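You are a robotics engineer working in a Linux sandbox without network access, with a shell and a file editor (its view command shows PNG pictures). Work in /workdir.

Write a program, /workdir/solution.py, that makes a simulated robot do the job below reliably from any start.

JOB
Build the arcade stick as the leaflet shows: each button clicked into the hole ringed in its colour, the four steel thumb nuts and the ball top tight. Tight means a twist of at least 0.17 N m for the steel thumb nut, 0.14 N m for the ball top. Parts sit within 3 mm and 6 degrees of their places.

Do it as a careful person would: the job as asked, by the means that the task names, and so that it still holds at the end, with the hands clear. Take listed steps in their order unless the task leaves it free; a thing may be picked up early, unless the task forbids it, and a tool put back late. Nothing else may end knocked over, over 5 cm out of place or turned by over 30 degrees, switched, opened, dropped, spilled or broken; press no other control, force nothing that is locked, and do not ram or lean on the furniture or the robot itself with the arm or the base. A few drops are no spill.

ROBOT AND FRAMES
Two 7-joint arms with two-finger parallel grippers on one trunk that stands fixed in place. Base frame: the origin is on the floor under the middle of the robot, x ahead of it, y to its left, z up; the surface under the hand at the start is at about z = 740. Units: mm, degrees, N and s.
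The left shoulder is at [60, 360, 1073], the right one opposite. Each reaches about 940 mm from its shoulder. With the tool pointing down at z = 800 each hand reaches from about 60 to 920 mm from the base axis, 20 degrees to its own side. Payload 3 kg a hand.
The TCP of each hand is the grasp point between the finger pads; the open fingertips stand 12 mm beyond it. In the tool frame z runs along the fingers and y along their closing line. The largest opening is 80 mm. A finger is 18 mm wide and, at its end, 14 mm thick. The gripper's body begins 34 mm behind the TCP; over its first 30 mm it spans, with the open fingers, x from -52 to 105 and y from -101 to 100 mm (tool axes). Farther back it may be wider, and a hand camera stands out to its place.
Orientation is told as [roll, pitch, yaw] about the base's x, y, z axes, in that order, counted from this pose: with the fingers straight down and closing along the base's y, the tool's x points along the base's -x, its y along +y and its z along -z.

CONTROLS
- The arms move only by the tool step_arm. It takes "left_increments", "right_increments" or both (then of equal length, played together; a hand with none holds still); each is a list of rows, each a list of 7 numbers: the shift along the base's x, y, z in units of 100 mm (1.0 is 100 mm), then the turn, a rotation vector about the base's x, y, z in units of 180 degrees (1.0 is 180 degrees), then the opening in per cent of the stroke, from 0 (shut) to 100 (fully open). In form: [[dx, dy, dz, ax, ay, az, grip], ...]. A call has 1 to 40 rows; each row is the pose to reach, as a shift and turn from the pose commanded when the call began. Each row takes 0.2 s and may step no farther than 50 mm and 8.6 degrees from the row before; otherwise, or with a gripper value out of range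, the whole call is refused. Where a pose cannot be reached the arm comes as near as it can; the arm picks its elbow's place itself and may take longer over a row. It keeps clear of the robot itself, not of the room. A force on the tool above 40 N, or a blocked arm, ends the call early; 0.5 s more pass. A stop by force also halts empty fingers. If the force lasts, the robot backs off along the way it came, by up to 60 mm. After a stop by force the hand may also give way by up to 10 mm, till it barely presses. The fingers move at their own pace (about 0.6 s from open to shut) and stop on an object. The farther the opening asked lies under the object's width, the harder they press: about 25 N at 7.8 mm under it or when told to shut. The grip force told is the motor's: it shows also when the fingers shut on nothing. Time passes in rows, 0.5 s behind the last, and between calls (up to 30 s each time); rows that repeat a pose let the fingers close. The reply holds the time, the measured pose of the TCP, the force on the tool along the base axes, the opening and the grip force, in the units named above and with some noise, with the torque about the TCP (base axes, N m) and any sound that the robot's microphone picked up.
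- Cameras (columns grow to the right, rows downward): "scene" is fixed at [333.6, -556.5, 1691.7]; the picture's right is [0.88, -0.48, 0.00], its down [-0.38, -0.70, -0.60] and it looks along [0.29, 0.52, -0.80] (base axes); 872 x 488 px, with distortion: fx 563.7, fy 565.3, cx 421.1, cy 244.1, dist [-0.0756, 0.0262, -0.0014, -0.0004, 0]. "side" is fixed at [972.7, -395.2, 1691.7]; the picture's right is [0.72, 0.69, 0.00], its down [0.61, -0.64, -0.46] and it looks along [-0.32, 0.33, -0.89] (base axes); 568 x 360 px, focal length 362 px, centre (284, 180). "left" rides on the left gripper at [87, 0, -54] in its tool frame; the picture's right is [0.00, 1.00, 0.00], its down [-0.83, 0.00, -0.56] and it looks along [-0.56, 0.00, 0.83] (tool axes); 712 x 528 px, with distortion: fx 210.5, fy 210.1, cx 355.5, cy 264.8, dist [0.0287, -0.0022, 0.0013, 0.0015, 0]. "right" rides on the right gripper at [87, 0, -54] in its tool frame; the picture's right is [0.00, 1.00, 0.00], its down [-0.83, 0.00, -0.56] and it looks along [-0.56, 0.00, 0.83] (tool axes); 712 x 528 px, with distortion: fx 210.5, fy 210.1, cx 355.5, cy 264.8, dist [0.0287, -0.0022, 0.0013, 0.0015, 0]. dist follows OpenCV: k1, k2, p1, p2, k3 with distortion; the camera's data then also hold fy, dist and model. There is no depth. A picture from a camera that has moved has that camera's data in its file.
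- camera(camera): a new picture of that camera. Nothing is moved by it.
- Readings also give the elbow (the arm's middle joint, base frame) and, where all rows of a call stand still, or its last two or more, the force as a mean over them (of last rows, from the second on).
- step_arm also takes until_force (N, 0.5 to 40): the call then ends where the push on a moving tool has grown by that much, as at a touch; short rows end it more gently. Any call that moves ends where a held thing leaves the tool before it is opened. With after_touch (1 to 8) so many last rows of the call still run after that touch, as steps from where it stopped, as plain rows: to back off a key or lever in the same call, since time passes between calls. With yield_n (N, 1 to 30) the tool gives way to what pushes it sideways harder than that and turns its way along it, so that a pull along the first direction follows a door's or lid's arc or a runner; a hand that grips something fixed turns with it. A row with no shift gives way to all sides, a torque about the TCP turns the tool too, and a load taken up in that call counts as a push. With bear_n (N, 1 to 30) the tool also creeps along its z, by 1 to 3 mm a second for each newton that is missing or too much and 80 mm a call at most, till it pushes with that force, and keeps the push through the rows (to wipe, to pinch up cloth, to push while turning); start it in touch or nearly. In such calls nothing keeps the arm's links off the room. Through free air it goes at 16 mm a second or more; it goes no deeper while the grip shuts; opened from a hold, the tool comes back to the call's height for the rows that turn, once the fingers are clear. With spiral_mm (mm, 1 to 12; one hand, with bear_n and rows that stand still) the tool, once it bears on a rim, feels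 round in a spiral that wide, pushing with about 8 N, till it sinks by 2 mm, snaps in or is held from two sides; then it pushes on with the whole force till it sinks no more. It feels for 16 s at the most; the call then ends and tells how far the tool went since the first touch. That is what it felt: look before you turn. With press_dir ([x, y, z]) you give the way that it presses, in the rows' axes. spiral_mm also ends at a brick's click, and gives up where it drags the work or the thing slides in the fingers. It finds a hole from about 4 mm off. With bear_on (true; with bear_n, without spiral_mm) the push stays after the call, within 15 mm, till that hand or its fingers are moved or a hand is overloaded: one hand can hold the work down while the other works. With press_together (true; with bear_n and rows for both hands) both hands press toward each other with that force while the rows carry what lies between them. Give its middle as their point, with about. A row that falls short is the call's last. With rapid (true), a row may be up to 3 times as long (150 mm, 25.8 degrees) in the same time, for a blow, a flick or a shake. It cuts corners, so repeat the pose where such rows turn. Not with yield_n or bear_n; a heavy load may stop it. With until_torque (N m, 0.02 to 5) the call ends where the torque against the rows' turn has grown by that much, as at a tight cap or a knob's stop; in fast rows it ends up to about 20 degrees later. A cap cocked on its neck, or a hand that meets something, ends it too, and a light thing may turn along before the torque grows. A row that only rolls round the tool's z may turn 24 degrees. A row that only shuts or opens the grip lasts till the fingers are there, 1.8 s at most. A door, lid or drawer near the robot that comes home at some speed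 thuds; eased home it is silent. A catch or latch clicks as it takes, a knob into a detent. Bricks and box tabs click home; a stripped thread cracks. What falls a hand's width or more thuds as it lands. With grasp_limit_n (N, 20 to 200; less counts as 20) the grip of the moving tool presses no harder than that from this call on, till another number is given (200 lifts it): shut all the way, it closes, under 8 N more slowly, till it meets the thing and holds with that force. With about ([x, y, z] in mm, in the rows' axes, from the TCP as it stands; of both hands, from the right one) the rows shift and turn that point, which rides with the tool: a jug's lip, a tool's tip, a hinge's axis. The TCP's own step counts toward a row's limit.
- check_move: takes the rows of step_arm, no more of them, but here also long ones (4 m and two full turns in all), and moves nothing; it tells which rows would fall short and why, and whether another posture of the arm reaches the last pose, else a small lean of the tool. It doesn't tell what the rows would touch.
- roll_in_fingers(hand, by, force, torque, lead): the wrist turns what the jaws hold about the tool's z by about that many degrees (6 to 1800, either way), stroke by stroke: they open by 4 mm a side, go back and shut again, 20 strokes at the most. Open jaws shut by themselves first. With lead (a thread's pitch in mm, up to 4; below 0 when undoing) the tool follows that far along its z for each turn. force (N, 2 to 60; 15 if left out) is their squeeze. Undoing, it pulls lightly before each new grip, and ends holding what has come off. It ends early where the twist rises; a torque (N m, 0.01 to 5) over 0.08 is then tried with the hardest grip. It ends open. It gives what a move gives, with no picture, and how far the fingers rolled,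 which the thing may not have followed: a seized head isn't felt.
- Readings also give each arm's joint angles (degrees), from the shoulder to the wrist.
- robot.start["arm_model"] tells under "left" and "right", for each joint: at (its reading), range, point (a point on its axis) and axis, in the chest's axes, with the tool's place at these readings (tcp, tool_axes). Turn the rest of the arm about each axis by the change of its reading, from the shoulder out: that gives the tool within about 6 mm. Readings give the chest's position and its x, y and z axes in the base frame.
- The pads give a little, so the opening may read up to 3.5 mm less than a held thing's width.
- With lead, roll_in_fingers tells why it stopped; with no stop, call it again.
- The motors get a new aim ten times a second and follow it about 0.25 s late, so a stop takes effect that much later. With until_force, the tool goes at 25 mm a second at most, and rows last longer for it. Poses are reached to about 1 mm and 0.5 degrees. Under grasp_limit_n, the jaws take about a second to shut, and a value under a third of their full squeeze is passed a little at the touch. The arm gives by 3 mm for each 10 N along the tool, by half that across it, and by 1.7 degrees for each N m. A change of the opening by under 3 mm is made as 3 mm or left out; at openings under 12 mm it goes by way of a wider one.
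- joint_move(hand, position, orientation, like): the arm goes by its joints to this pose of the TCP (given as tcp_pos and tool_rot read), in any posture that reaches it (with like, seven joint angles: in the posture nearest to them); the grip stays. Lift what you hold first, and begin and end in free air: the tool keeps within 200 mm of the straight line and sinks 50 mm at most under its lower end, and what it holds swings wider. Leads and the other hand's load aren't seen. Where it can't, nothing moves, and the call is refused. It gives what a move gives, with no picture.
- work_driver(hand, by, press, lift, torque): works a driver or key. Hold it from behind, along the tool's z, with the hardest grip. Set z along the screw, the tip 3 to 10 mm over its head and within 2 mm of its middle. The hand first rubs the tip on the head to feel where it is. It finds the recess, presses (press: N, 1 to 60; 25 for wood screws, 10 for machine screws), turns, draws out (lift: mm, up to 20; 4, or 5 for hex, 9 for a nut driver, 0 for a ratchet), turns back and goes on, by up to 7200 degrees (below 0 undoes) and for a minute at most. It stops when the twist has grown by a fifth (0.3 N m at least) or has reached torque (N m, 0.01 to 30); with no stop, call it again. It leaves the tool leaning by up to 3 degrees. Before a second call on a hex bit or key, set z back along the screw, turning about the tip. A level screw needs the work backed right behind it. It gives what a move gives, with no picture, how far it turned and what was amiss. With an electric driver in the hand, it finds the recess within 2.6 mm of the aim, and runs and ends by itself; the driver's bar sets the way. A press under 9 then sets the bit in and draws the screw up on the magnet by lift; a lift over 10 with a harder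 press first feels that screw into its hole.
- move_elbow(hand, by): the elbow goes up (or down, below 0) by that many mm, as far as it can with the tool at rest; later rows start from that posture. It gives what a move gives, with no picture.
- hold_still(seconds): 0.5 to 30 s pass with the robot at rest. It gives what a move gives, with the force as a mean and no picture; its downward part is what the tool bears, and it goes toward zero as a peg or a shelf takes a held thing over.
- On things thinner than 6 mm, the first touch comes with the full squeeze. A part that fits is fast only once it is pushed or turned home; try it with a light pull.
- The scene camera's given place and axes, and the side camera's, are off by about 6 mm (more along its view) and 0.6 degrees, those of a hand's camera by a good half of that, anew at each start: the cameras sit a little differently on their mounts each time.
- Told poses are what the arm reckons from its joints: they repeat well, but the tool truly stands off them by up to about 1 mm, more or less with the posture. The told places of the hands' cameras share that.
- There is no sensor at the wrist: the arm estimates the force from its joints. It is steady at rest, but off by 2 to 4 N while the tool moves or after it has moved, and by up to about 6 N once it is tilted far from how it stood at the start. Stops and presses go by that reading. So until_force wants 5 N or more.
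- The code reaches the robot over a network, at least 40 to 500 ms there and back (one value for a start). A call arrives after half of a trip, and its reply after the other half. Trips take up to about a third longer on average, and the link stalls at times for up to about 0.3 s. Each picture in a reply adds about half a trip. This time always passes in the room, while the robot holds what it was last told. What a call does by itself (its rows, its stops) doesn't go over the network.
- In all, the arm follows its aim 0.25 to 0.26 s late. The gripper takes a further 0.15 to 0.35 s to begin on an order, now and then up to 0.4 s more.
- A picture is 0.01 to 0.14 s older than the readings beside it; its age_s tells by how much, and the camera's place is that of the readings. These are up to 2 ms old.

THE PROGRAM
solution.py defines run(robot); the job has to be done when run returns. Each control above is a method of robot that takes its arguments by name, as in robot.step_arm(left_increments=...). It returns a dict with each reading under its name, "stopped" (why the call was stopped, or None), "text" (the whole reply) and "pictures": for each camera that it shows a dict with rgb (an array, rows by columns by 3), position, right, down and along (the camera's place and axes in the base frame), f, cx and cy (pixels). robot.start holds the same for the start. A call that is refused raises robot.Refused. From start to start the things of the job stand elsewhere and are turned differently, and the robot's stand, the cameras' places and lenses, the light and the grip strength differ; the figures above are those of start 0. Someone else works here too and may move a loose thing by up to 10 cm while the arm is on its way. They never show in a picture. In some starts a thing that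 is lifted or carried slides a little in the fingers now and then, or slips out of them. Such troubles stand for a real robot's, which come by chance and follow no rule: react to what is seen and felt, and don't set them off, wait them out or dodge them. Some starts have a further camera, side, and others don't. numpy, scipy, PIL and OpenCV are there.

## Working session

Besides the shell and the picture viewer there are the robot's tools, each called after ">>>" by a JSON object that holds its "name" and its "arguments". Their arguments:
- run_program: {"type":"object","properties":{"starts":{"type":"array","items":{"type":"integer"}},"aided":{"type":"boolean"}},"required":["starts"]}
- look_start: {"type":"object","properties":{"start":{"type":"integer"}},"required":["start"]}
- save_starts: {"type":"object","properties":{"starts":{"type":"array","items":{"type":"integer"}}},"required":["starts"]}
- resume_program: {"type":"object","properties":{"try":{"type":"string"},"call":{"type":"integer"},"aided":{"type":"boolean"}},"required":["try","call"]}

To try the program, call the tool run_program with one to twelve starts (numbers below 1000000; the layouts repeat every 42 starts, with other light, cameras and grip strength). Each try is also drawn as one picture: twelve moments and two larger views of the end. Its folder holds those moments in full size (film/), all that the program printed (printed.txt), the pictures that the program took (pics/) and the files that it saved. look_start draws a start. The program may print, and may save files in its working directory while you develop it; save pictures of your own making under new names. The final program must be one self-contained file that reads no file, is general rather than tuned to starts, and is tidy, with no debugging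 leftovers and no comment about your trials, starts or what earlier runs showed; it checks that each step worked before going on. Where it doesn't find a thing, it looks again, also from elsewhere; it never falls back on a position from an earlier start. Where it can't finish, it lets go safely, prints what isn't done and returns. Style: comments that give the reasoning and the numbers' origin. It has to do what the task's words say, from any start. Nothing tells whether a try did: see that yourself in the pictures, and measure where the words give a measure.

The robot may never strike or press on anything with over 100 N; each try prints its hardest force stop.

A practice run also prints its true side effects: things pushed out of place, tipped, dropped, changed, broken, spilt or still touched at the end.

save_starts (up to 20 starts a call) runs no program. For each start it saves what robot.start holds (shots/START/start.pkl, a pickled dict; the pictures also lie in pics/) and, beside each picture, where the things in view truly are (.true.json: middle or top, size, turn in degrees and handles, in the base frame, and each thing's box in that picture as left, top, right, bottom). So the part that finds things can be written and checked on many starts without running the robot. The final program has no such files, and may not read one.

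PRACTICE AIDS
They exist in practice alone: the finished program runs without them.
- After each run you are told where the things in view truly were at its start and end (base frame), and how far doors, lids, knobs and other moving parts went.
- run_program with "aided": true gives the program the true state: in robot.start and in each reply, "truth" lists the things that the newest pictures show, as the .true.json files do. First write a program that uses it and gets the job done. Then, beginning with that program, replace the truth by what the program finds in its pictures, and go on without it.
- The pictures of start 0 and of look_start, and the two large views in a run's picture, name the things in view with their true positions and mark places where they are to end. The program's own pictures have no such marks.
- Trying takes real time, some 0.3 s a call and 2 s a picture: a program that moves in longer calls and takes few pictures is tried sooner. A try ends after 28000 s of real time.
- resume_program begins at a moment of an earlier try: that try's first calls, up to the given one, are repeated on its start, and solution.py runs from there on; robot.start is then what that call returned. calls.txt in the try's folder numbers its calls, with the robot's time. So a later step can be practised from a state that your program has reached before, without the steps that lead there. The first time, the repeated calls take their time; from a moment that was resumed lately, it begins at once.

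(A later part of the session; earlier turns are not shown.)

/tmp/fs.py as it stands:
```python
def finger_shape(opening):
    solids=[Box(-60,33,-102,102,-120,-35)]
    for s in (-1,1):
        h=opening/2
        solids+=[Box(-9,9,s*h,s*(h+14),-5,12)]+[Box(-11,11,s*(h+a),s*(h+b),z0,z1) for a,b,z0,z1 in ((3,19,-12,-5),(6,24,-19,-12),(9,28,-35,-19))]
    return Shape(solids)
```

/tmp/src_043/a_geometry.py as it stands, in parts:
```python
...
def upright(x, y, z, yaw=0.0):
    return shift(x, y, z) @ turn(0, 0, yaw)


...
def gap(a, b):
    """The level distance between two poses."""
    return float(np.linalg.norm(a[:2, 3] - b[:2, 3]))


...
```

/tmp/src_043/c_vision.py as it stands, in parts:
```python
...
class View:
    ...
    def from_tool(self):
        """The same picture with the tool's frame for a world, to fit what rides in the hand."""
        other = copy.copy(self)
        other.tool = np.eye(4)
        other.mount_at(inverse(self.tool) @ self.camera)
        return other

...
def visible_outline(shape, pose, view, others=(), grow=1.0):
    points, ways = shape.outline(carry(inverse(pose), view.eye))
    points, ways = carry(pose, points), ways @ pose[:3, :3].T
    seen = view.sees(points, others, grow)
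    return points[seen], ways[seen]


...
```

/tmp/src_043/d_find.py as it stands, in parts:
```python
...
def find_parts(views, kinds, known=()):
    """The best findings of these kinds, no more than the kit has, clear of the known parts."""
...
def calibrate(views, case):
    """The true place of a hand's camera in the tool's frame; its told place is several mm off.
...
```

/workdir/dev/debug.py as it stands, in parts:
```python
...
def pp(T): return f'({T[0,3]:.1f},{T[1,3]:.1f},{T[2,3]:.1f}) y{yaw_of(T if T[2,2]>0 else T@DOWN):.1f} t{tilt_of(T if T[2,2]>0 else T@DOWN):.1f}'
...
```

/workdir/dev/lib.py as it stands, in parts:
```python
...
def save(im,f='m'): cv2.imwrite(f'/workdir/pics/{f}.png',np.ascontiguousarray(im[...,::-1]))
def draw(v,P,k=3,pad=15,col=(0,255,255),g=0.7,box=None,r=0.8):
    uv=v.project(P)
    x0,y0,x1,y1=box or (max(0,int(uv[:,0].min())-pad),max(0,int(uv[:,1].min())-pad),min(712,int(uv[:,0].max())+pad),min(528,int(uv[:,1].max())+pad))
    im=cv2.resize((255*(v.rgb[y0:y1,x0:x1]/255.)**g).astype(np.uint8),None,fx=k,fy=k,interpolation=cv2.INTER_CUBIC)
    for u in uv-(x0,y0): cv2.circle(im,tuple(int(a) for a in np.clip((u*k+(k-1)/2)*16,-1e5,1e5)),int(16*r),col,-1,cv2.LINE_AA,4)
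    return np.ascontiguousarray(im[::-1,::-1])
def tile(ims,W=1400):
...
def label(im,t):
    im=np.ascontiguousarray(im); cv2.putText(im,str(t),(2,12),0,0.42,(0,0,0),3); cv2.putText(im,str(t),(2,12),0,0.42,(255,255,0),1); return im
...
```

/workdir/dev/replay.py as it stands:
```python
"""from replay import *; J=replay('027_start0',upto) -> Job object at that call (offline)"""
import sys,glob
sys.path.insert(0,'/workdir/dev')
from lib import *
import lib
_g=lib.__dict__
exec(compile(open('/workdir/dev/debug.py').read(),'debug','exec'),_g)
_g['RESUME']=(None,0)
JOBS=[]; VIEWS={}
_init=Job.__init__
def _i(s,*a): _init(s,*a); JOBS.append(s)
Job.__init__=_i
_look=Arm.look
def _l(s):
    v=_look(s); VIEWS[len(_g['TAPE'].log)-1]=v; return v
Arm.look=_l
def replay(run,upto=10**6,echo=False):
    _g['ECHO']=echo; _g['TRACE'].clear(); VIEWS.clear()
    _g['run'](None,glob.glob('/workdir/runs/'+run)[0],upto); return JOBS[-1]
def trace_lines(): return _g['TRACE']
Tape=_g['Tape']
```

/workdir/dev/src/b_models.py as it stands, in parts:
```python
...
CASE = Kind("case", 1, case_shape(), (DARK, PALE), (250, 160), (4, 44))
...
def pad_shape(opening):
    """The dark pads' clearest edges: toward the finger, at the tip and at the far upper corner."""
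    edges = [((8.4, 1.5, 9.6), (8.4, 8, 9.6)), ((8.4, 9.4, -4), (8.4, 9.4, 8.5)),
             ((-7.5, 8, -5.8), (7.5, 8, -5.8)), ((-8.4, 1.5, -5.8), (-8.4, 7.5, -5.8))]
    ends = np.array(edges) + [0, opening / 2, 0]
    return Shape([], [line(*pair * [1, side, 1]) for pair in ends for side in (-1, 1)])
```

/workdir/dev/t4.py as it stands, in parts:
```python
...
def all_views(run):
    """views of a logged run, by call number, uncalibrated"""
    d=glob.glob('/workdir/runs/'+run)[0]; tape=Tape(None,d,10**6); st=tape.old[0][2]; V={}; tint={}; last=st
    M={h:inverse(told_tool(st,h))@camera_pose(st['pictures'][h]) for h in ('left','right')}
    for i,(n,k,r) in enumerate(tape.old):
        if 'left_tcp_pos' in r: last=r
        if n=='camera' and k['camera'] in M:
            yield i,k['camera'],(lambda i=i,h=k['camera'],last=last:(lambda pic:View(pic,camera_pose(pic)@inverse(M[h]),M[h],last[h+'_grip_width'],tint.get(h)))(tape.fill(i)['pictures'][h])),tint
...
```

```bash
cd /workdir/dev; cat src/h_job.py; cat traces.py; cat tr.sh; cat build.py
```

```text
# ---------------------------------------------------------------- the job

PANEL_Z = RIM_Z + PANEL_TOP
LEVER_Z = 6.0
TIP_Z = LEVER_Z + SHAFT_TOP
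HOVER = 20.0        # from this high a held part doesn't hide its place from the camera
STROKE = 13 * 23    # degrees, in rows of 23: what the wrist can turn with some range to spare

# Where to try next when a part lands on an edge: the middle, then two rings round it.
FEELING = [(0.0, 0.0)] + [(radius * math.cos(angle), radius * math.sin(angle)) for radius, count in ((0.8, 6), (1.6, 10))
                          for angle in np.arange(count) * 2 * math.pi / count]


@dataclasses.dataclass(eq=False)
class Seat:
    """A part's place, in the case's frame."""
    kind: Kind
    place: tuple
    entry: float            # height over the seat at which the part may first touch something
    halt: float = 0.0       # height at which lowering ends: on a thread or on catches, or to let the part fall
    yaws: tuple = ANY_YAW   # the turns that are as good
    twist: float = 0.0      # what it is screwed down with
    squeeze: float = 200.0  # the grip's limit for that, at which the fingers slip before the thread suffers


class Job(Bench):
    def __init__(self, robot):
        super().__init__(robot)
        self.rings = {}
        self.doubts = []        # what was done, but could not be checked

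    def locate(self, view, arm):
        """Fits the case, or the panel once that covers it, and moves all that is built with it."""
        base = next((part for part in self.built if part.kind is PANEL), self.built[0])
        screens = [part for part in self.built if part.kind not in (CASE, PANEL)]
        if arm.held:
            screens.append(Part(arm.held.kind, view.tool @ arm.held.pose))
        pose = slide(base.shape, base.pose, [view], 6, screens)
        pose, found = fit(base.shape, pose, [view], (2, 2, 1, 0, 0, 1), 4, screens)
        if found < 0.5:
            raise Trouble(f"the {base.kind.name} is not where it was")
        moved = upright(*pose[:3, 3], yaw_of(pose)) @ inverse(base.pose)
        for part in self.built:
            part.pose = moved @ part.pose

    def seat_pose(self, seat, yaw):
        pose = self.built[0].pose @ upright(*seat.place, yaw)
        if seat.place[:2] == LEVER_HOLE and seat.kind is not LEVER:
            pose[:2, 3] = self.known(LEVER).pose[:2, 3]
        return pose

    def locate_shaft(self, view, arm):
        """The lever has some play in the case, so its shaft is sighted by itself."""
        lever = self.known(LEVER)
        screens = [part for part in self.built if part.kind not in (CASE, LEVER)]
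        screens.append(Part(arm.held.kind, view.tool @ arm.held.pose))
        lever.pose, _ = fit(lever.shape, lever.pose, [view], (1.5, 1.5, 0, 0, 0, 0), 3, screens)

    def mount(self, seat):
        """Fetches a part, sets it in at its seat and checks that it is there."""
        fall = seat.halt if seat.kind is WASHER else 0
        grasp = self.fetch(seat.kind, [raised(self.seat_pose(seat, yaw), fall) for yaw in seat.yaws])
        arm, yaw = grasp.arm, yaw_of(inverse(self.built[0].pose) @ grasp.target)
        if seat.kind is PANEL:
            self.fixtures.append(Part(PANEL_REST, grasp.part.pose))
        if seat.twist:      # begin with the wrist wound back as far as it goes
            yaw += YAW_PLAY - 2 - arm.twist(grasp.target @ grasp.hold)

        def home():
            return self.seat_pose(seat, yaw) @ inverse(arm.held.pose)

        on_shaft = seat.kind in (SLEEVE, WASHER, BALL)
        if seat.kind is not PANEL:      # the panel hides the case, which was located just before
            view = self.peer(arm, home(), PEER_Z - 15)
            self.check_held(arm, view)
            self.locate(view, arm)
            if on_shaft:
                self.locate_shaft(view, arm)
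        self.travel(arm, raised(home(), seat.entry + HOVER))
        view = arm.look()
        self.check_held(arm, view)
        if on_shaft:
            self.locate_shaft(view, arm)
        arm.heard = ""
        if seat.twist:
            self.start_thread(arm, seat, home())
            self.screw(arm, seat)
        else:
            self.lower(arm, seat, home())
            if seat.kind.name.endswith("button"):
                self.click(arm, home())
            self.let_go(arm, grasp.opening)
        self.built.append(Part(seat.kind, self.seat_pose(seat, yaw)))
        self.check_seated(arm)

    def check_held(self, arm, view):
        """Measures how far the held part has slid down; a thin plate may also tip between the pads."""
        held, flat = arm.held, arm.held.kind in (PANEL, BOARD, WASHER)
        spread, reach = ((0.3, 0.2, 2, 2, 2, 0.5), 6) if flat else ((0.05, 0.05, 1, 0, 0, 0), 2.5)
        tries = [fit(held.shape, shift(*-slid * view.tool[2, :3]) @ held.pose, [view.from_tool()], spread, reach)
                 for slid in np.arange(0, 9, 1.5)]
        pose, score = max(tries, key=lambda pair: pair[1] - 0.03 * np.linalg.norm((pair[0] - held.pose)[:3, 3]))
        if score < 0.35:
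            raise Trouble(f"the {held.kind.name} has shifted in the fingers")
        held.pose, held.score = pose, score

    def lower(self, arm, seat, home):
        """Lets the held part down to where it halts, and feels round where it lands on an edge."""
        height, enough = seat.entry + 2, seat.halt + min(5, (seat.entry - seat.halt) / 2)
        end = seat.halt - (0 if seat.kind is WASHER else 4)
        for x, y in FEELING:
            tool = home @ shift(x, y, 0)
            arm.move(at_height(arm.pose, home[2, 3] + height + 2), pace=8)
            arm.settle(raised(tool, height + 2))
            height = end + arm.touch(raised(tool, end), pace=1 if height - end < 16 else 2)
            if height < enough:
                return
        raise Trouble(f"the {seat.kind.name} does not go in")

    def click(self, arm, home):
        """Pushes a button home. Its catches take at about 10 N, so the touch before may have done it."""
        for force in (18, 28):
            arm.play([(aim, 0) for aim in arm.rows_to([at_height(arm.pose, home[2, 3] - 12)], 1.5)], until_force=force)
            if "snap" in arm.heard:
                return
        raise Trouble("no click was heard")

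    def start_thread(self, arm, seat, home):
        """A spiral finds the fixed studs. The lever would be dragged about by one; it has play
        enough to find the ball's hole by itself, under a light push (4 mm of give) and a small circle."""
        arm.move(raised(home, seat.entry + 4), pace=8)
        arm.settle(raised(home, seat.entry + 1.5))
        if seat.kind is BALL:
            pushed = raised(home, seat.entry - 4)
            arm.move(pushed, *(pushed @ shift(x, y, 0) for x, y in FEELING[1:7]), pushed, pace=1, rest=2)
        elif not arm.feel_round():
            raise Trouble(f"the {seat.kind.name} does not find its stud")

    def screw(self, arm, seat):
        """Turns the part about its own axis, stroke by stroke, till the fingers slip on it."""
        start, hold, wide = arm.told() @ arm.held.pose, inverse(arm.held.pose), arm.held_width + 10
        first, arm.held = arm.aim_for(arm.told()), None
        strokes = math.ceil((seat.halt / PITCH + 0.5) * 360 / STROKE)

        def swing(end, stroke, opening, pause=None):
            """Rolls to an angle of the stroke, and follows the thread; first 3 rows may stand with another opening."""
            begin, depth = (first - arm.aim)[[5, 2]]
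            way = np.linspace((begin, depth), (end, min(stroke * STROKE / 360 * PITCH, seat.halt)),
                              math.ceil(abs(end - begin) / 23.01) + 1)
            aims = [arm.aim_for(raised(start @ turn(0, 0, -angle), -down) @ hold) for angle, down in way]
            arm.play([(aims[0], pause)] * 3 * (pause is not None) + [(aim, opening) for aim in aims[1:]])

        def take_anew(stroke):
            swing(0, stroke, wide, wide)
            if abs(arm.grip(0, grasp_limit_n=seat.squeeze) - arm.held_width) > 2.5:
                raise Trouble(f"the {seat.kind.name} has come off its thread")

        for stroke in range(strokes):
            swing(STROKE, stroke + 1, 0)
            take_anew(stroke + 1)
        for _ in range(3):
            # Fingers that shut while they turn bite harder than sliding ones: a weak grip needs that.
            if seat.kind is NUT and arm.read("finger_force") < 33:
                for blow in range(9):
                    swing((blow % 3 + 1) * STROKE / 3, strokes, 0, wide - 4)
                    if blow % 3 == 2:
                        take_anew(strokes)
            if arm.feels_twist(seat.twist):
                return
            take_anew(strokes)
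            swing(STROKE, strokes, 0)
            take_anew(strokes)
        self.doubts.append(f"a {seat.kind.name} is screwed down, but its twist could not be felt")
        arm.grip(wide)

    def shows_seated(self, view, part):
        """Whether a part's edges are seen within 3 mm and 6 degrees of its place."""
        screens = [other for other in self.built if other is not part]
        pose, found = fit(part.shape, part.pose, [view], (2, 2, 0.3, 0, 0, 3 if part.kind.size[1] else 0), 5, screens)
        say('seated', part.kind.name, round(found, 2), (pose - part.pose)[:3, 3], round(yaw_of(inverse(part.pose) @ pose), 1))
        return found > 0.3 and gap(pose, part.pose) < 3 and abs(yaw_of(inverse(part.pose) @ pose)) < 6

    def check_seated(self, arm):
        """Looks at the part that was just set in. If it isn't seen there, it may have fallen off."""
        part, tool = self.built[-1], arm.pose
        for height in (10, 35):
            view = self.peer(arm, tool, PEER_Z + height)
            self.locate(view, arm)
            if self.shows_seated(view, part):
                return
        self.built.remove(part)
        self.search()
        if part.kind not in self.missing():
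            raise Trouble(f"the {part.kind.name} has not stayed in its place")
        self.built.append(part)
        self.doubts.append(f"a {part.kind.name} was felt to go in, but is not clearly seen in its place")

    def read_rings(self):
        """Which colour rings which big hole; the kit has two buttons of each."""
        arm, panel = self.at_work, self.known(PANEL)
        view = self.look_from(arm, *carry(panel.pose, [40, 0, 0])[:2] + [60, 0], 130, 0)
        self.locate(view, arm)
        seen = [view.colours_at(carry(panel.pose, circle(x, y, PANEL_TOP, 16.5)[0])) for x, y in BIG_HOLES]
        colours = 2 * list(BUTTONS)
        _, picks = linear_sum_assignment([[-np.mean(ring == colour) for colour in colours] for ring in seen])
        self.rings = {hole: BUTTONS[colours[pick]] for hole, pick in zip(BIG_HOLES, picks)}

    def recover(self):
        """Empties the hand, and finds again what has fallen or was moved."""
        arm = self.at_work
        self.unload(arm)
        if arm.lost:
            (x, y), arm.lost = arm.lost.pose[:2, 3], None
            self.take_stock([self.peer(arm, upright(x, y, 0, yaw * arm.side) @ DOWN, PEER_Z + 20, 79) for yaw in (0, -90)])
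        if self.missing():
            self.search()

    def insist(self, seat):
        """Mounts a part; after a trouble it tidies up and tries again."""
        for attempt in range(6):
            try:
                if attempt:
                    self.recover()
                return self.mount(seat)
            except Missing:
                raise
            except Trouble as trouble:
                print(f"{seat.kind.name}: {trouble}")
        raise Trouble(f"the {seat.kind.name} could not be set in")

    def build(self):
        self.survey()
        self.insist(Seat(BOARD, (45, -5, 14), 6, yaws=(0,)))
        self.insist(Seat(LEVER, (*LEVER_HOLE, LEVER_Z), 10, yaws=(0, 90, 180, 270)))
        self.insist(Seat(PANEL, (0, 0, RIM_Z), STUD_TOP - RIM_Z, yaws=(0,)))
        self.read_rings()
        for stud in STUDS:
            self.insist(Seat(NUT, (*stud, PANEL_Z), STUD_TOP - PANEL_Z, 6.1, twist=0.18))
        for hole in BIG_HOLES + SMALL_HOLES:
            self.insist(Seat(self.rings.get(hole, SMALL_BUTTON), (*hole, PANEL_Z - 22.6), 22, 2))
        self.insist(Seat(SLEEVE, (*LEVER_HOLE, 43.6), TIP_Z - 43.6))
        self.insist(Seat(WASHER, (*LEVER_HOLE, PANEL_Z), TIP_Z - PANEL_Z, 4))
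        self.insist(Seat(BALL, (*LEVER_HOLE, TIP_Z - 8), 8, 6.5, twist=0.16, squeeze=25))


    def withdraw(self):
        """Ends with empty hands, out of the way."""
        for step in (self.unload, self.park) if self.at_work else ():
            try:
                step(self.at_work)
            except Trouble as trouble:
                print(f"While withdrawing: {trouble}")

    def undone(self):
        counts = {kind: kind.count - sum(part.kind is kind for part in self.built) for kind in KINDS if kind not in (CASE, TRAY)}
        return [f"{count} x {kind.name}" for kind, count in counts.items() if count]


def run(robot):
    job = Job(robot)
    try:
        job.build()
    except Trouble as trouble:
        print(f"Stopped: {trouble}.")
    job.withdraw()
    for doubt in job.doubts:
        print(f"Not sure: {doubt}.")
    print(f"Not done, still to be set in: {', '.join(job.undone())}." if job.undone() else "The arcade stick is built.")
trace(Bench,'survey',lambda r,s:'case '+pp(s.built[0].pose)+' mounts '+' '.join(str(a.mount[:3,3])+str(rotvec_of(a.mount@inverse(a.told_mount))) for a in s.arms))
trace(Bench,'take_stock',lambda r,s,*a:'; '.join(f'{p.kind.name[:6]} {p.pose[0,3]:.0f},{p.pose[1,3]:.0f} {p.score:.2f}' for p in s.loose)+' MISSING '+str([k.name for k in KINDS if k.count>sum(p.kind is k for p in s.loose+s.built+s.fixtures)]))
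trace(Bench,'best_grasp',lambda g,s,parts,targets=None,ignored=():f'{parts[0].kind.name} mounting={bool(targets)} '+(f'{g.arm.name} cost {g.cost:.1f} w{g.width:.1f} at {pp(g.part.pose@g.hold)} to {pp(g.target@g.hold)}' if g else 'none'))
trace(Bench,'follow',lambda r,s,p,v,reach:pp(p.pose)+f' {LAST[0].score:.2f} {r}')
LAST=[None]
_ex=examine
def examine(*a,**k):
    LAST[0]=_ex(*a,**k); return LAST[0]
trace(Bench,'fit_held',lambda r,s,a,*x,**k:f'{a.held.pose[:3,3]} {rotvec_of(a.held.pose@DOWN)} {a.held.score:.2f} w{a.read("grip_width")} f{a.read("finger_force")}')
trace(Job,'check_held',lambda r,s,a,*x,**k:f'{a.held.pose[:3,3]} {rotvec_of(a.held.pose@DOWN)} {a.held.score:.2f} w{a.read("grip_width")}')
trace(Job,'locate',lambda r,s,*a,**k:pp(s.built[0].pose))
trace(Job,'locate_shaft',lambda r,s,*a,**k:str(carry(inverse(s.built[0].pose),s.known(LEVER).pose[:3,3])))
trace(Arm,'touch',lambda r,a,*x,**k:f'left {r:.1f} {pp(a.told())} F{a.read("contact_force")} {"stop" if a.reply["stopped"] else ""} '+' '.join(l for l in a.reply['text'].split('\n') if 'heard' in l))
for _n in ('mount','lower','click','screw','put_down','pick'): trace(Job if hasattr(Job,_n) and _n in Job.__dict__ else Bench,_n,lambda r,*a,**k:'ok')
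trace(Job,'recover',lambda r,s:'done')
trace(Job,'read_rings',lambda r,s:str([k.name[:3] for k in s.rings.values()]))
trace(Arm,'can_follow',lambda r,a,p:'' if r else 'NO '+TAPE.log[-1][2]['text'][:120])
trace(Arm,'lift_elbow',lambda r,a:str(a.read('joint angles').round()) if TAPE.log[-1][0]=='move_elbow' else '')

trace(Arm,'feels_twist',lambda r,a,t:f'{r} '+str([x for x in a.reply['text'].split('\n') if x.startswith(('fingers r','strokes'))]))
trace(Job,'start_thread',lambda r,s,a,seat,home:f'{(a.told()-home)[:3,3]} F{a.read("contact_force")} '+str([x[-22:] for x in a.reply['text'].split('\n') if 'first touch' in x]))

trace(Arm,'unwind',lambda r,a:str(a.read('joint angles').round()))
trace(Bench,'search',lambda r,a:'done')
#!/bin/bash
# tr.sh run [from-pattern] : condensed trace
awk -v p="${2:-.}" '$0~p{f=1} f' /workdir/runs/$1/trace.txt | grep -v -E "pick ok|lower ok|click ok|screw ok|put_down ok" | cut -c1-${W:-150}
import glob,sys
s=''.join(open(f).read() for f in sorted(glob.glob('/workdir/dev/src/*.py')))
a=sys.argv[1:]
if a[:1]!=['final']:
    src=(glob.glob(f'/workdir/runs/{a[0]}')[0],int(a[1])) if len(a)>1 and a[0]!='-' else (None,0)
    s+=open('/workdir/dev/debug.py').read().replace("exec(open('/workdir/dev/traces.py').read())",open('/workdir/dev/traces.py').read())+f'\nRESUME={src!r}\n'
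    if len(a)>2: s+=open(a[2]).read()
compile(s,'solution.py','exec'); open('/workdir/solution.py','w').write(s); print(len(s.split('\n')),'lines')
```

```bash
cd /workdir/dev; python3 build.py; ls /workdir/runs | tail -30; cat debug.py; cat lg.py; cat t16.py; cat v1.py
```

```text
1864 lines
039_start2
039_start5
039_start6
039_start8
040_start2
040_start5
040_start6
040_start8
041_start6
042_start2
043_start2
043_start5
043_start6
043_start8
044_start2
045_start8
046_start2
047_start8
048_start8
049_start43
049_start44
049_start45
049_start46
049_start47
049_start48
049_start50
049_start51
050_start43
051_start51
052_start43


# ================= DEBUG (dev only)
import pickle, sys, time, traceback, os
np.set_printoptions(precision=2,suppress=True,linewidth=220)
def pp(T): return f'({T[0,3]:.1f},{T[1,3]:.1f},{T[2,3]:.1f}) y{yaw_of(T if T[2,2]>0 else T@DOWN):.1f} t{tilt_of(T if T[2,2]>0 else T@DOWN):.1f}'
class Done(Exception): pass
class Tape:
    """logs the calls; the first ones may be answered from an earlier run's log"""
    def __init__(s,robot,src=None,upto=0):
        s.r=robot; s.src=src; s.upto=upto; s.Refused=robot.Refused if robot else RuntimeError
        s.old=pickle.load(open(src+'/log.pkl','rb')) if src else None
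        s.start=s.fill(0) if src else robot.start
        s.log=[('start',{},s.old[0][2] if src else s.strip(s.start,0))]
    def strip(s,r,n):
        r=dict(r); r['pictures']={k:{**{a:b for a,b in p.items() if a!='rgb'},'file':f'{os.getcwd()}/pics/{n:03d}_{k}.png'} for k,p in r.get('pictures',{}).items()}; return r
    def fill(s,n):
        r=dict(s.old[n][2]); r['pictures']={k:{**p,'rgb':s.load(n,p) if n else None} for k,p in r['pictures'].items()}; return r
    def load(s,n,p):
        import glob
        d=os.path.dirname(p['file']); mine=[i for i,(a,_,r) in enumerate(s.old) if a=='camera' and os.path.dirname(next(iter(r['pictures'].values()))['file'])==d]
        fs=sorted(glob.glob(d+'/*.png'),key=lambda f:int(os.path.basename(f).split('_')[0]))
        return cv2.imread(fs[len(fs)-len(mine)+mine.index(n)])[...,::-1]
    def __getattr__(s,name):
        def g(**k):
            n=len(s.log)
            if s.src and n<=s.upto:
                if n>=len(s.old): raise Done('end of tape')
                if s.old[n][0]!=name: raise Done(f'tape differs at {n}: {s.old[n][0]} vs {name}')
                s.log.append(s.old[n]); return s.fill(n)
            if s.r is None: raise Done('end')
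            r=getattr(s.r,name)(**k); s.log.append((name,k,s.strip(r,n)))
            if r.get('stopped') and 'until_force' not in k and 'until_torque' not in k: say('STOP',name,r['stopped'])
            return r
        return g
TAPE=None; TRACE=[]
def say(*a):
    t=next(r['time_s'] for _,_,r in TAPE.log[::-1] if 'time_s' in r)
    TRACE.append(f'{len(TAPE.log)-1} {t:.0f}s '+' '.join(str(x) for x in a))
    if ECHO: print(TRACE[-1])
ECHO=False
def trace(owner,name,show):
    if not hasattr(owner,name): return
    f=getattr(owner,name)
    def g(*a,**k):
        try: r=f(*a,**k)
        except Trouble as e: say(name,'TROUBLE',e); raise
        try:
            t=show(r,*a,**k)
            if t: say(name,t)
        except Exception as e: say(name,'trace error',repr(e))
        return r
    setattr(owner,name,g)
exec(open('/workdir/dev/traces.py').read())
_run=run
def run(robot,src=None,upto=0):
    global TAPE
    TAPE=Tape(robot,src or RESUME[0],upto or RESUME[1]); t0=time.time()
    try: _run(TAPE)
    except Done as e: say('DONE',e)
    except Exception: print(traceback.format_exc()[-200:]); say(traceback.format_exc())
    finally:
        if robot:
            pickle.dump(TAPE.log,open('log.pkl','wb')); open('trace.txt','w').write('\n'.join(TRACE)+'\n')
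            print('calls',len(TAPE.log),'real',round(time.time()-t0),'cpu',round(time.process_time()))
import sys,glob,pickle,numpy as np
d=glob.glob('/workdir/runs/'+sys.argv[1])[0]; log=pickle.load(open(d+'/log.pkl','rb'))
for a in sys.argv[2:]:
    lo,_,hi=a.partition('-')
    for i in range(int(lo),min(len(log),int(hi or lo)+1)):
        n,k,r=log[i]
        if n=='step_arm' or 'hand' in k:
            h=k.get('hand') or ('left' if 'left_increments' in k else 'right'); rows=k.get(h+'_increments',[[0]*7]); l=np.array(rows[-1])*[100,100,100,180,180,180,.8]
            ex={a:b for a,b in k.items() if 'incr' not in a}
            print(i,f"{r['time_s']:.0f}s",h[0],n if n!='step_arm' else f'{len(rows)}x{np.round(l,1).tolist()}',ex or '','|',*[r[h+'_'+x] for x in ('tcp_pos','tool_rot','contact_force','moment','grip_width')],np.round(r[h+'_joint angles']).astype(int).tolist(),(r['stopped'] or '')[24:70],*[x for x in r['text'].split('\n') if x.startswith(('heard','note','fingers rolled','strokes','stopped: the t')) or 'short' in x])
        else: print(i,n)
from t4 import *
import re
def mount_from_trace(run,h):
    t=[l for l in open(glob.glob('/workdir/runs/'+run)[0]+'/trace.txt') if ' survey case' in l][0]
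    v=[np.array(x.split(),float) for x in re.findall(r'\[([^\]]*)\]',t)]
    return v[0:2] if h=='right' else v[2:4]
def view_at(run,call):
    for i,h,f,tint in all_views(run):
        if i==call:
            tint[h]=np.zeros(2); v=f(); p,r=mount_from_trace(run,h); M=inverse(v.tool)@v.camera; M=turn(*r)@M; M[:3,3]=p; v.mount_at(M); return v
if __name__=='__main__':
  for run,c in (('039_start6',123),('039_start6',126),('039_start5',117),('039_start5',120),('039_start8',101),('039_start8',104),('039_start2',148)):
    v=view_at(run,c).from_tool(); P0=shift(-3.95,3.51,3.61)@turn(0,0,58)@DOWN
    R=[]
    for ry in range(-8,9,2):
        for z in (0,3,6):
            p,s=fit(PANEL.shape,shift(0,0,z)@turn(0,ry,0)@P0,[v],(2,1,2,1,2,2),8)
            R.append((s,ry,z,p))
    R.sort(key=lambda r:-r[0]); s,ry,z,p=R[0]; print(run,c,round(s,2),p[:3,3],rotvec_of(p@inverse(P0)),sum(r[0]>s-0.05 for r in R),[ (r[1],r[2]) for r in R if r[0]>s-0.05])
import sys,glob,pickle,cv2,numpy as np
# usage: v1.py run call[:x0,y0,x1,y1] ...   shows pictures (turned upright) of those calls
from lib import *
def pics(run):
    d=glob.glob('/workdir/runs/'+run)[0]; log=pickle.load(open(d+'/log.pkl','rb'))
    cams=[i for i,(a,_,r) in enumerate(log) if a=='camera' and d.split('/')[-1] in d and os.path.dirname(next(iter(r['pictures'].values()))['file'])==os.path.dirname(next(iter([r for a,_,r in log if a=='camera'][-1]['pictures'].values()))['file'])]
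    fs=sorted(glob.glob(d+'/pics/*.png'),key=lambda f:int(os.path.basename(f).split('_')[0]))
    return dict(zip(cams,fs[len(fs)-len(cams):]))
import os
if __name__=='__main__':
    P=pics(sys.argv[1]); ims=[]; k=float(os.environ.get('K',1.5)); box=os.environ.get('BOX','180,130,540,420')
    for a in sys.argv[2:]:
        c,_,b=a.partition(':'); c=int(c); c=min(P,key=lambda i:abs(i-c)+0.1*(i>c))
        x0,y0,x1,y1=map(int,(b or box).split(',')); im=cv2.imread(P[c])[...,::-1][::-1,::-1]
        im=(255*(im[y0:y1,x0:x1]/255.)**0.75).astype(np.uint8)
        ims.append(label(cv2.resize(im,None,fx=k,fy=k,interpolation=cv2.INTER_CUBIC),c))
    save(tile(ims,int(os.environ.get('W',1400))))
```

```bash
cd /workdir/dev; W=190 ./tr.sh 049_start48 "read_rings"; cat /workdir/runs/049_start48/printed.txt | tail -20
```

```text
140 251s read_rings ['red', 'blu', 'yel', 'whi', 'blu', 'red', 'whi', 'yel']
163 291s take_stock thumb  670,-409 0.79; thumb  688,-346 0.75; sleeve 453,44 0.58; blue b 378,-166 0.50; blue b 551,-441 0.48; black  587,-324 0.45; washer 751,-109 0.44 MISSING ['tray', 'r
163 291s search done
165 304s best_grasp thumb nut mounting=True right cost 1.3 w21.3 at (669.6,-409.0,753.3) y45.0 t0.0 to (527.9,112.2,803.7) y30.1 t0.0
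167 309s follow (669.6,-409.0,740.1) y-0.0 t0.0 0.10 False
168 309s best_grasp thumb nut mounting=True right cost 1.3 w21.3 at (659.1,-396.4,753.3) y15.0 t0.0 to (527.9,112.2,803.7) y105.1 t0.0
171 314s follow (660.8,-392.3,740.3) y-0.0 t0.0 0.75 True
173 317s follow (660.8,-392.3,740.3) y-0.0 t0.0 0.08 False
174 317s best_grasp thumb nut mounting=True right cost 1.3 w21.3 at (581.1,-244.0,753.3) y75.0 t0.0 to (527.9,112.2,803.7) y105.1 t0.0
177 323s follow (581.1,-244.0,740.1) y0.0 t0.0 0.15 False
178 323s best_grasp thumb nut mounting=True right cost 1.3 w21.3 at (586.5,-256.3,753.4) y60.0 t0.0 to (527.9,112.2,803.7) y105.1 t0.0
181 327s follow (585.2,-253.9,740.3) y0.0 t0.0 0.91 True
183 331s follow (585.2,-253.9,740.4) y-0.0 t0.0 0.44 True
187 337s touch left 11.4 (586.1,-254.1,765.0) y60.1 t0.3 F[ 1.4 -1.3 -1.6] stop 
187 337s pick TROUBLE the fingers met something on their way down to the thumb nut
187 337s mount TROUBLE the fingers met something on their way down to the thumb nut
210 371s take_stock thumb  677,-333 0.75; blue b 543,-426 0.67; washer 740,-94 0.54; yellow 703,-180 0.43; yellow 374,-288 0.41 MISSING ['red button', 'blue button', 'white button', 'black b
210 371s search done
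210 371s recover done
212 386s best_grasp thumb nut mounting=True right cost 1.3 w21.3 at (677.4,-332.7,753.3) y60.0 t0.0 to (527.9,112.2,803.7) y150.1 t0.0
214 390s follow (677.6,-339.1,740.3) y0.0 t0.0 0.70 False
215 390s best_grasp thumb nut mounting=True right cost 1.3 w21.3 at (677.6,-339.1,753.5) y60.0 t0.0 to (527.9,112.2,803.7) y150.1 t0.0
218 394s follow (677.3,-338.8,740.4) y0.0 t0.0 0.77 True
220 397s follow (677.3,-338.8,740.5) y0.0 t0.0 0.32 True
224 404s touch left 11.3 (678.2,-338.9,765.0) y60.1 t0.5 F[ 2.3 -0.7  0.7] stop 
224 404s pick TROUBLE the fingers met something on their way down to the thumb nut
224 404s mount TROUBLE the fingers met something on their way down to the thumb nut
231 415s lift_elbow [ 14. -21. -33. 170. -24.  30. -86.]
248 439s take_stock white  717,-264 0.65; washer 739,-107 0.59; sleeve 449,52 0.52 MISSING ['red button', 'yellow button', 'blue button', 'white button', 'black button', 'ball top', 'thumb n
248 439s search done
248 439s recover done
252 457s lift_elbow [  91.    0.  -46.  150.   -2.   30. -124.]
255 461s lift_elbow [  30.  -22.  -31.  171.  -24.   30. -148.]
267 482s lift_elbow [ 115.  -12.  -78.  154.  -24.   31. -112.]
273 488s take_stock thumb  688,-346 0.80; sleeve 453,44 0.55; blue b 551,-441 0.47; blue b 378,-166 0.45; black  587,-324 0.43; washer 751,-109 0.43; black  470,-318 0.40 MISSING ['red butto
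273 488s search done
275 502s best_grasp thumb nut mounting=True right cost 1.3 w21.3 at (687.8,-345.7,753.3) y30.0 t0.0 to (527.9,112.2,803.7) y105.1 t0.0
277 507s follow (687.8,-345.7,740.1) y0.0 t0.0 0.20 False
278 507s best_grasp thumb nut mounting=True right cost 1.3 w21.3 at (677.5,-333.2,753.4) y30.0 t0.0 to (527.9,112.2,803.7) y105.1 t0.0
281 511s follow (677.7,-333.5,740.4) y0.0 t0.0 0.91 True
283 514s follow (677.6,-333.6,740.2) y-0.0 t0.0 0.31 True
287 521s touch left 0.9 (677.5,-332.5,754.3) y29.8 t0.1 F[ 1.9 -0.8 -0.3]  
289 523s fit_held [-0.43  0.01 14.44] [ 0.1  -0.11 29.76] 0.28 w21.1 f27.3
292 532s check_held TROUBLE the thumb nut has shifted in the fingers
292 532s mount TROUBLE the thumb nut has shifted in the fingers
296 545s touch left 7.8 (364.8,140.4,754.2) y89.7 t0.1 F[ 0.6  0.5 -0.8] stop 
305 559s lift_elbow [ 31.  14. -32. 130.  12.  39.  -9.]
313 572s lift_elbow [-20. -41. -16. 153. -11.  67. -27.]
321 583s take_stock blue b 543,-426 0.64; washer 740,-95 0.51; yellow 702,-180 0.40 MISSING ['red button', 'yellow button', 'blue button', 'white button', 'black button', 'ball top', 'thumb 
321 583s search done
321 583s recover done
325 600s lift_elbow [ 70. -12. -40. 161. -16.  29. -46.]
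328 605s lift_elbow [ -11.  -18.   -2.  171.   -2.   28. -102.]
345 629s take_stock white  717,-265 0.70; thumb  365,147 0.60; sleeve 449,52 0.49 MISSING ['red button', 'yellow button', 'blue button', 'white button', 'black button', 'ball top', 'thumb nu
345 629s search done
346 629s best_grasp thumb nut mounting=True left cost 1.2 w21.3 at (364.5,147.5,753.8) y-75.0 t0.0 to (527.9,112.2,803.7) y-74.9 t0.0
348 638s follow (364.9,147.4,740.7) y-0.0 t0.0 0.98 True
350 642s follow (365.0,147.4,740.9) y-0.0 t0.0 0.72 True
353 647s touch left 0.0 (365.6,147.6,754.1) y-75.0 t0.2 F[0.7 1.3 1.1]  
355 649s fit_held [ 0.09  0.01 13.21] [ -0.39   0.03 -74.98] 0.83 w21.4 f27.2
358 656s check_held [ 0.1   0.01 13.55] [ -0.39   0.03 -74.98] 0.51 w21.4
358 656s locate (595.2,0.6,740.3) y-89.9 t0.0
360 659s check_held [ 0.11  0.02 13.49] [ -0.39   0.03 -74.98] 0.49 w21.4
364 669s STOP step_arm stopped in row 3 (left hand): it sank and bears again, or is held from two sides; the commanded pose is now the measured one
364 669s start_thread [-1.07 -0.07  5.74] F[-1.1  0.3  2.2] ['ch: [-1.0, -0.4, -0.4]']
404 803s STOP roll_in_fingers the twist at the wrist rose to the torque asked for
404 803s feels_twist True ['fingers rolled: 22.0', 'strokes: 2']
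407 806s locate (593.3,1.5,740.3) y-90.0 t0.0
407 806s seated thumb nut 0.52 [0.42 0.05 0.04] 0.0
407 806s mount ok
423 836s lift_elbow [-16. -41. -19. 153. -13.  67. -25.]
431 848s take_stock washer 752,-109 0.56; blue b 551,-441 0.46; black  588,-324 0.44; blue b 378,-166 0.43 MISSING ['red button', 'yellow button', 'white button', 'black button', 'ball top',
431 848s search done
453 893s take_stock blue b 543,-426 0.62; washer 740,-94 0.56 MISSING ['red button', 'yellow button', 'blue button', 'white button', 'black button', 'ball top', 'thumb nut', 'sleeve']
453 893s search done
459 913s lift_elbow [ 18. -22. -37. 170. -26.  30. -85.]
476 938s take_stock washer 739,-107 0.58 MISSING ['red button', 'yellow button', 'blue button', 'white button', 'black button', 'ball top', 'thumb nut', 'sleeve']
476 938s search done
476 938s mount TROUBLE no loose thumb nut is to be seen
thumb nut: the fingers met something on their way down to the thumb nut
thumb nut: the fingers met something on their way down to the thumb nut
thumb nut: the thumb nut has shifted in the fingers
Stopped: no loose thumb nut is to be seen.
Not done, still to be set in: 2 x red button, 2 x yellow button, 2 x blue button, 2 x white button, 2 x black button, 1 x ball top, 3 x thumb nut, 1 x sleeve, 1 x washer.
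calls 479 real 679 cpu 108
```

```bash
cd /workdir/dev; W=260 ./tr.sh 049_start48 | head -60
```

```text
44 73s take_stock panel 628,300 0.73; lever 739,126 0.69; blue b 548,-425 0.53; red bu 425,-92 0.43; blue b 375,-162 0.42 MISSING ['tray', 'board', 'red button', 'yellow button', 'white button', 'black button', 'ball top', 'thumb nut', 'sleeve', 'washer']
67 128s take_stock panel 628,300 0.73; lever 739,126 0.69; board 746,10 0.78; white  717,-265 0.67; washer 739,-107 0.59; sleeve 449,52 0.52 MISSING ['tray', 'red button', 'yellow button', 'blue button', 'white button', 'black button', 'ball top', 'thumb nut']
67 128s search done
67 128s survey case (595.2,0.4,739.8) y-90.0 t0.2 mounts [ 92.19   1.13 -56.66][ 0.3  -0.19  0.24] [ 83.     0.57 -49.65][-0.    0.06  0.01]
68 128s best_grasp board mounting=True left cost 4.4 w34.9 at (746.1,10.1,767.8) y-90.1 t0.3 to (590.3,-44.5,766.5) y-90.0 t0.2
70 139s follow (746.8,10.2,755.3) y-89.7 t0.3 0.86 True
72 142s follow (746.9,10.2,755.3) y-89.6 t0.7 0.87 True
74 147s touch left 0.1 (746.6,9.9,768.0) y-89.6 t0.9 F[0.5 1.2 1.4]  
76 149s fit_held [ 0.43 -0.06 12.59] [ 0.06  0.04 -0.  ] 0.83 w34.9 f26.5
79 154s check_held [ 0.4  -0.02 12.83] [ 0.41 -0.49 -0.07] 0.83 w34.9
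79 154s locate (594.9,-0.0,740.2) y-89.9 t0.0
81 157s check_held [ 0.35  0.   12.47] [ 0.25 -0.41 -0.08] 0.80 w34.9
85 165s touch left 4.1 (589.5,-45.5,766.7) y-90.0 t0.4 F[-0.1  2.1  2. ] stop 
89 170s locate (595.0,0.0,740.4) y-90.0 t0.0
89 170s seated board 0.69 [-0.18 -0.1   0.02] -0.3
89 170s mount ok
90 170s best_grasp lever mounting=True left cost 0.8 w8.8 at (739.4,126.1,802.0) y-53.1 t0.1 to (590.9,76.0,808.4) y-90.0 t0.0
93 176s follow (740.5,125.7,740.0) y36.9 t0.1 0.74 True
95 178s follow (740.5,125.7,739.6) y37.0 t0.0 0.63 True
98 186s touch left -0.2 (740.8,125.7,801.4) y-53.2 t0.4 F[0.4 0.2 1.7]  
100 188s fit_held [ 0.65 -0.06 61.69] [  0.28  -0.26 -90.13] 0.43 w8.7 f26.7
103 193s check_held [ 0.65 -0.06 60.99] [  0.28  -0.26 -90.13] 0.50 w8.7
103 193s locate (594.7,-0.9,740.2) y-89.9 t0.0
105 196s check_held [ 0.65 -0.06 60.87] [  0.28  -0.26 -90.13] 0.64 w8.7
110 204s touch left 4.1 (590.9,75.0,807.1) y-89.9 t0.4 F[0.4 1.  1.2] stop 
114 209s locate (594.9,-0.3,740.3) y-90.0 t0.0
114 209s seated lever 0.59 [-0.13  0.66 -0.05] -0.0
114 209s mount ok
115 209s best_grasp panel mounting=True left cost 1.2 w20.0 at (629.4,294.4,770.2) y61.8 t0.2 to (589.7,-1.2,790.3) y-32.0 t0.0
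118 217s follow (628.1,299.9,766.5) y3.8 t0.2 0.84 True
120 220s follow (628.2,300.0,766.3) y3.8 t0.2 0.82 True
123 226s touch left 0.1 (629.9,295.1,770.4) y61.6 t0.6 F[0.3 2.  1.9]  
125 227s fit_held [-3.88  3.49  4.22] [-0.32 -0.11 57.92] 0.95 w20.0 f27.2
128 233s check_held [-3.9   3.5   4.25] [-0.32 -0.12 57.99] 0.94 w19.9
133 242s touch left 3.9 (589.9,-0.9,790.5) y-31.9 t0.4 F[0.2 1.3 2.4] stop 
137 247s locate (595.0,0.2,740.4) y-89.9 t0.0
137 247s seated panel 0.98 [0.   0.   0.01] -0.0
137 247s mount ok
140 251s locate (595.0,0.2,740.5) y-89.9 t0.0
140 251s read_rings ['red', 'blu', 'yel', 'whi', 'blu', 'red', 'whi', 'yel']
163 291s take_stock thumb  670,-409 0.79; thumb  688,-346 0.75; sleeve 453,44 0.58; blue b 378,-166 0.50; blue b 551,-441 0.48; black  587,-324 0.45; washer 751,-109 0.44 MISSING ['tray', 'red button', 'yellow button', 'white button', 'black button', 'ball top
163 291s search done
165 304s best_grasp thumb nut mounting=True right cost 1.3 w21.3 at (669.6,-409.0,753.3) y45.0 t0.0 to (527.9,112.2,803.7) y30.1 t0.0
167 309s follow (669.6,-409.0,740.1) y-0.0 t0.0 0.10 False
168 309s best_grasp thumb nut mounting=True right cost 1.3 w21.3 at (659.1,-396.4,753.3) y15.0 t0.0 to (527.9,112.2,803.7) y105.1 t0.0
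171 314s follow (660.8,-392.3,740.3) y-0.0 t0.0 0.75 True
173 317s follow (660.8,-392.3,740.3) y-0.0 t0.0 0.08 False
174 317s best_grasp thumb nut mounting=True right cost 1.3 w21.3 at (581.1,-244.0,753.3) y75.0 t0.0 to (527.9,112.2,803.7) y105.1 t0.0
177 323s follow (581.1,-244.0,740.1) y0.0 t0.0 0.15 False
178 323s best_grasp thumb nut mounting=True right cost 1.3 w21.3 at (586.5,-256.3,753.4) y60.0 t0.0 to (527.9,112.2,803.7) y105.1 t0.0
181 327s follow (585.2,-253.9,740.3) y0.0 t0.0 0.91 True
183 331s follow (585.2,-253.9,740.4) y-0.0 t0.0 0.44 True
187 337s touch left 11.4 (586.1,-254.1,765.0) y60.1 t0.3 F[ 1.4 -1.3 -1.6] stop 
187 337s pick TROUBLE the fingers met something on their way down to the thumb nut
187 337s mount TROUBLE the fingers met something on their way down to the thumb nut
210 371s take_stock thumb  677,-333 0.75; blue b 543,-426 0.67; washer 740,-94 0.54; yellow 703,-180 0.43; yellow 374,-288 0.41 MISSING ['red button', 'blue button', 'white button', 'black button', 'ball top', 'thumb nut', 'sleeve']
210 371s search done
210 371s recover done
212 386s best_grasp thumb nut mounting=True right cost 1.3 w21.3 at (677.4,-332.7,753.3) y60.0 t0.0 to (527.9,112.2,803.7) y150.1 t0.0
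214 390s follow (677.6,-339.1,740.3) y0.0 t0.0 0.70 False
```

```bash
cd /workdir/dev; cat t4.py; cat lib.py; cat t14.py; grep -h "survey case" /workdir/runs/049*/trace.txt
```

```text
from replay import *
def all_views(run):
    """views of a logged run, by call number, uncalibrated"""
    d=glob.glob('/workdir/runs/'+run)[0]; tape=Tape(None,d,10**6); st=tape.old[0][2]; V={}; tint={}; last=st
    M={h:inverse(told_tool(st,h))@camera_pose(st['pictures'][h]) for h in ('left','right')}
    for i,(n,k,r) in enumerate(tape.old):
        if 'left_tcp_pos' in r: last=r
        if n=='camera' and k['camera'] in M:
            yield i,k['camera'],(lambda i=i,h=k['camera'],last=last:(lambda pic:View(pic,camera_pose(pic)@inverse(M[h]),M[h],last[h+'_grip_width'],tint.get(h)))(tape.fill(i)['pictures'][h])),tint
def survey_views(run,n=21):
    if run.startswith('025'): V,M=loadviews(glob.glob('/workdir/runs/'+run)[0])
    else:
        V=[]
        for i,h,f,tint in itertools.islice(all_views(run),n if run>'033' else 18):
            v=f(); tint[h]=v.table_tint; v.hand=h; v.call=i; V.append(v)
    case=find_parts([v for v in V if v.hand=='right'][:6],[CASE])[0]
    for h in ('left','right'): calibrate([v for v in V if v.hand==h][::-1],case.pose)
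    return V,examine(CASE,case.pose,V)
if __name__=='__main__':
  ims=[]
  for run in sys.argv[1:]:
    s=int(run.split('start')[1]); V,case=survey_views(run); t=[t for t in truth(s) if t['name']=='encoder board'][0]
    t0=time.time(); plan=Plan(V); F=sorted([examine(BOARD,p,V,7,[case]) for p in guesses(BOARD,plan,[case])],key=lambda p:-p.score)
    print(run,t['centre'],t['yaw'],t['tilt'],f'{time.time()-t0:.1f}s')
    for p in F[:2]: print('   ',pp(p.pose@shift(0,0,6)),round(p.score,2))
    for v in best_views(V,F[0],[case])[:2]: ims.append(label(draw(v,visible_outline(BOARD.shape,F[0].pose,v)[0],k=3,pad=8),run))
  save(tile(ims))
"""dev helper: executes the source modules in one namespace"""
import glob,pickle,sys,time,json
for _f in sorted(glob.glob('/workdir/dev/src/*.py')): exec(compile(open(_f).read(),_f,'exec'))
if 'finger_shape' not in globals(): exec(open('/tmp/fs.py').read())
np.set_printoptions(precision=2,suppress=True,linewidth=200)
def told_tool(r,h):
    T=shift(*r[h+'_tcp_pos']); T[:3,:3]=Rotation.from_euler('xyz',r[h+'_tool_rot'],degrees=True).as_matrix()@np.diag([-1.,1,-1]); return T
def loadviews(d,by='tool'):
    log=pickle.load(open(d+'/log.pkl','rb')); V=[]; st=log[0][2]; tint={}
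    M={h:inverse(told_tool(st,h))@camera_pose(st['pictures'][h]) for h in ('left','right')}
    for i,(n,k,r) in enumerate(log):
        if 'left_tcp_pos' in r: last=r
        if n=='camera':
            h=k['camera']; pic=r['pictures'][h]
            v=View(pic,told_tool(last,h) if by=='tool' else camera_pose(pic)@inverse(M[h]),M[h],last[h+'_grip_width'],tint.get(h)); tint[h]=v.table_tint; v.hand=h; v.pic=pic; v.call=i; V.append(v)
    return V,M
def save(im,f='m'): cv2.imwrite(f'/workdir/pics/{f}.png',np.ascontiguousarray(im[...,::-1]))
def draw(v,P,k=3,pad=15,col=(0,255,255),g=0.7,box=None,r=0.8):
    uv=v.project(P)
    x0,y0,x1,y1=box or (max(0,int(uv[:,0].min())-pad),max(0,int(uv[:,1].min())-pad),min(712,int(uv[:,0].max())+pad),min(528,int(uv[:,1].max())+pad))
    im=cv2.resize((255*(v.rgb[y0:y1,x0:x1]/255.)**g).astype(np.uint8),None,fx=k,fy=k,interpolation=cv2.INTER_CUBIC)
    for u in uv-(x0,y0): cv2.circle(im,tuple(int(a) for a in np.clip((u*k+(k-1)/2)*16,-1e5,1e5)),int(16*r),col,-1,cv2.LINE_AA,4)
    return np.ascontiguousarray(im[::-1,::-1])
def tile(ims,W=1400):
    rows=[[]];x=0
    for im in ims:
        im=im[:,:W]
        if x+im.shape[1]>W: rows.append([]);x=0
        rows[-1].append(im);x+=im.shape[1]+2
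    out=[]
    for r in rows:
        H=max(i.shape[0] for i in r); o=np.zeros((H+2,W,3),np.uint8);x=0
        for i in r: o[:i.shape[0],x:x+i.shape[1]]=i; x+=i.shape[1]+2
        out.append(o)
    return np.vstack(out)
def label(im,t):
    im=np.ascontiguousarray(im); cv2.putText(im,str(t),(2,12),0,0.42,(0,0,0),3); cv2.putText(im,str(t),(2,12),0,0.42,(255,255,0),1); return im
def truth(s):
    out={}
    for f in sorted(glob.glob(f'/workdir/shots/{s%42}/pics/*.true.json')):
        for t in json.load(open(f))['things']: out[(t['name'],tuple(t['centre']))]=t
    return list(out.values())
def pp(T): return f'({T[0,3]:.1f},{T[1,3]:.1f},{T[2,3]:.1f}) yaw {yaw_of(T):.1f} tilt {tilt_of(T):.1f}'
PAL=np.array([(200,190,150),(255,0,0),(255,255,0),(0,60,255),(0,0,0),(255,255,255),(160,90,20),(120,0,120)],np.uint8)
from t4 import *
ims=[]
for run in sys.argv[1:]:
    s=int(run.split('start')[1]); V,case=survey_views(run); T={t['name']:t for t in truth(s)}
    t0=time.time(); P=find_parts(V,KINDS[1:],[case]); 
    print(run,f'{time.time()-t0:.1f}s',[k.name for k in KINDS if k.count>sum(p.kind is k for p in P+[case])])
    for p in P:
        if p.kind in (BOARD,WASHER,SLEEVE,TRAY): print('   ',p.kind.name,pp(p.pose),round(p.score,2))
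    for n,t in T.items():
        if 'washer' in n or 'board' in n: print('   T',n,t['centre'],t['yaw'],t.get('tilt'))
    w=[t for n,t in T.items() if 'washer' in n][0]; W=Part(WASHER,upright(*w['centre']))
    for v in best_views(V,W,[case])[:2]: ims.append(label(draw(v,visible_outline(WASHER.shape,W.pose,v)[0],k=3,pad=25),run))
save(tile(ims))
44 64s survey case (595.2,100.4,740.5) y-89.9 t0.1 mounts [ 86.94  -0.34 -48.97][ 0.14 -0.   -0.01] [ 83.25  -0.28 -54.08][0.25 0.15 0.25]
44 74s survey case (595.0,100.6,739.9) y-89.9 t0.1 mounts [ 84.8    3.22 -54.39][0.14 0.02 0.33] [ 84.41  -2.19 -51.16][-0.11  0.06 -0.3 ]
44 84s survey case (595.2,50.0,740.3) y-89.9 t0.2 mounts [ 87.35   0.74 -52.37][-0.39 -0.49 -0.21] [ 86.14  -2.03 -49.51][-0.36  0.16  0.33]
68 132s survey case (595.1,100.1,739.9) y-90.0 t0.1 mounts [ 88.23  -2.07 -55.7 ][-0.1   0.12 -0.25] [ 92.86   0.31 -56.07][0.19 0.01 0.45]
44 75s survey case (645.4,0.5,739.9) y-89.9 t0.1 mounts [ 86.59   0.4  -60.18][-0.23  0.01  0.21] [ 86.04   0.23 -52.87][-0.08  0.18 -0.29]
67 128s survey case (595.2,0.4,739.8) y-90.0 t0.2 mounts [ 92.19   1.13 -56.66][ 0.3  -0.19  0.24] [ 83.     0.57 -49.65][-0.    0.06  0.01]
67 121s survey case (595.7,0.3,740.5) y-89.9 t0.1 mounts [ 87.81  -0.73 -55.96][ 0.06  0.22 -0.03] [ 83.44  -3.5  -53.18][ 0.39 -0.22 -0.23]
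44 74s survey case (595.2,100.3,740.3) y-90.0 t0.1 mounts [ 85.34  -2.23 -50.71][-0.39  0.31  0.16] [ 83.55  -1.2  -55.22][ 0.08 -0.17  0.03]
```

```bash
cd /workdir/dev; cat > t19.py <<'E'
from t4 import *
run=sys.argv[1]; hand=sys.argv[2]
V=[]
for i,h,f,tint in itertools.islice(all_views(run),21):
    v=f(); tint[h]=v.table_tint; v.hand=h; v.call=i; V.append(v)
case=find_parts([v for v in V if v.hand=='right'][:2],[CASE])[0]; print(pp(case.pose))
W=[v for v in V if v.hand==hand][-9 if hand=='right' else -7:]
W=W[-3:]+W[:-3]
M=calibrate(W,case.pose); print(M[:3,3])
ims=[]
for v in W[:3]:
    t=v.from_tool(); ims.append(label(draw(t,visible_outline(pad_shape(v.opening),np.eye(4),t,grow=-9)[0],k=3,pad=15),f'{v.call} {v.opening}'))
for v in W:
    if gap(v.camera,case.pose)<260: ims.append(label(draw(v,visible_outline(CASE.shape,upright(595,0,740,-90),v)[0],k=1.2,pad=15),v.call))
save(tile(ims))
E
python3 t19.py 049_start48 right
```

```text
(592.7,7.3,742.5) yaw -90.1 tilt 0.0
[ 92.83   0.22 -56.37]
```

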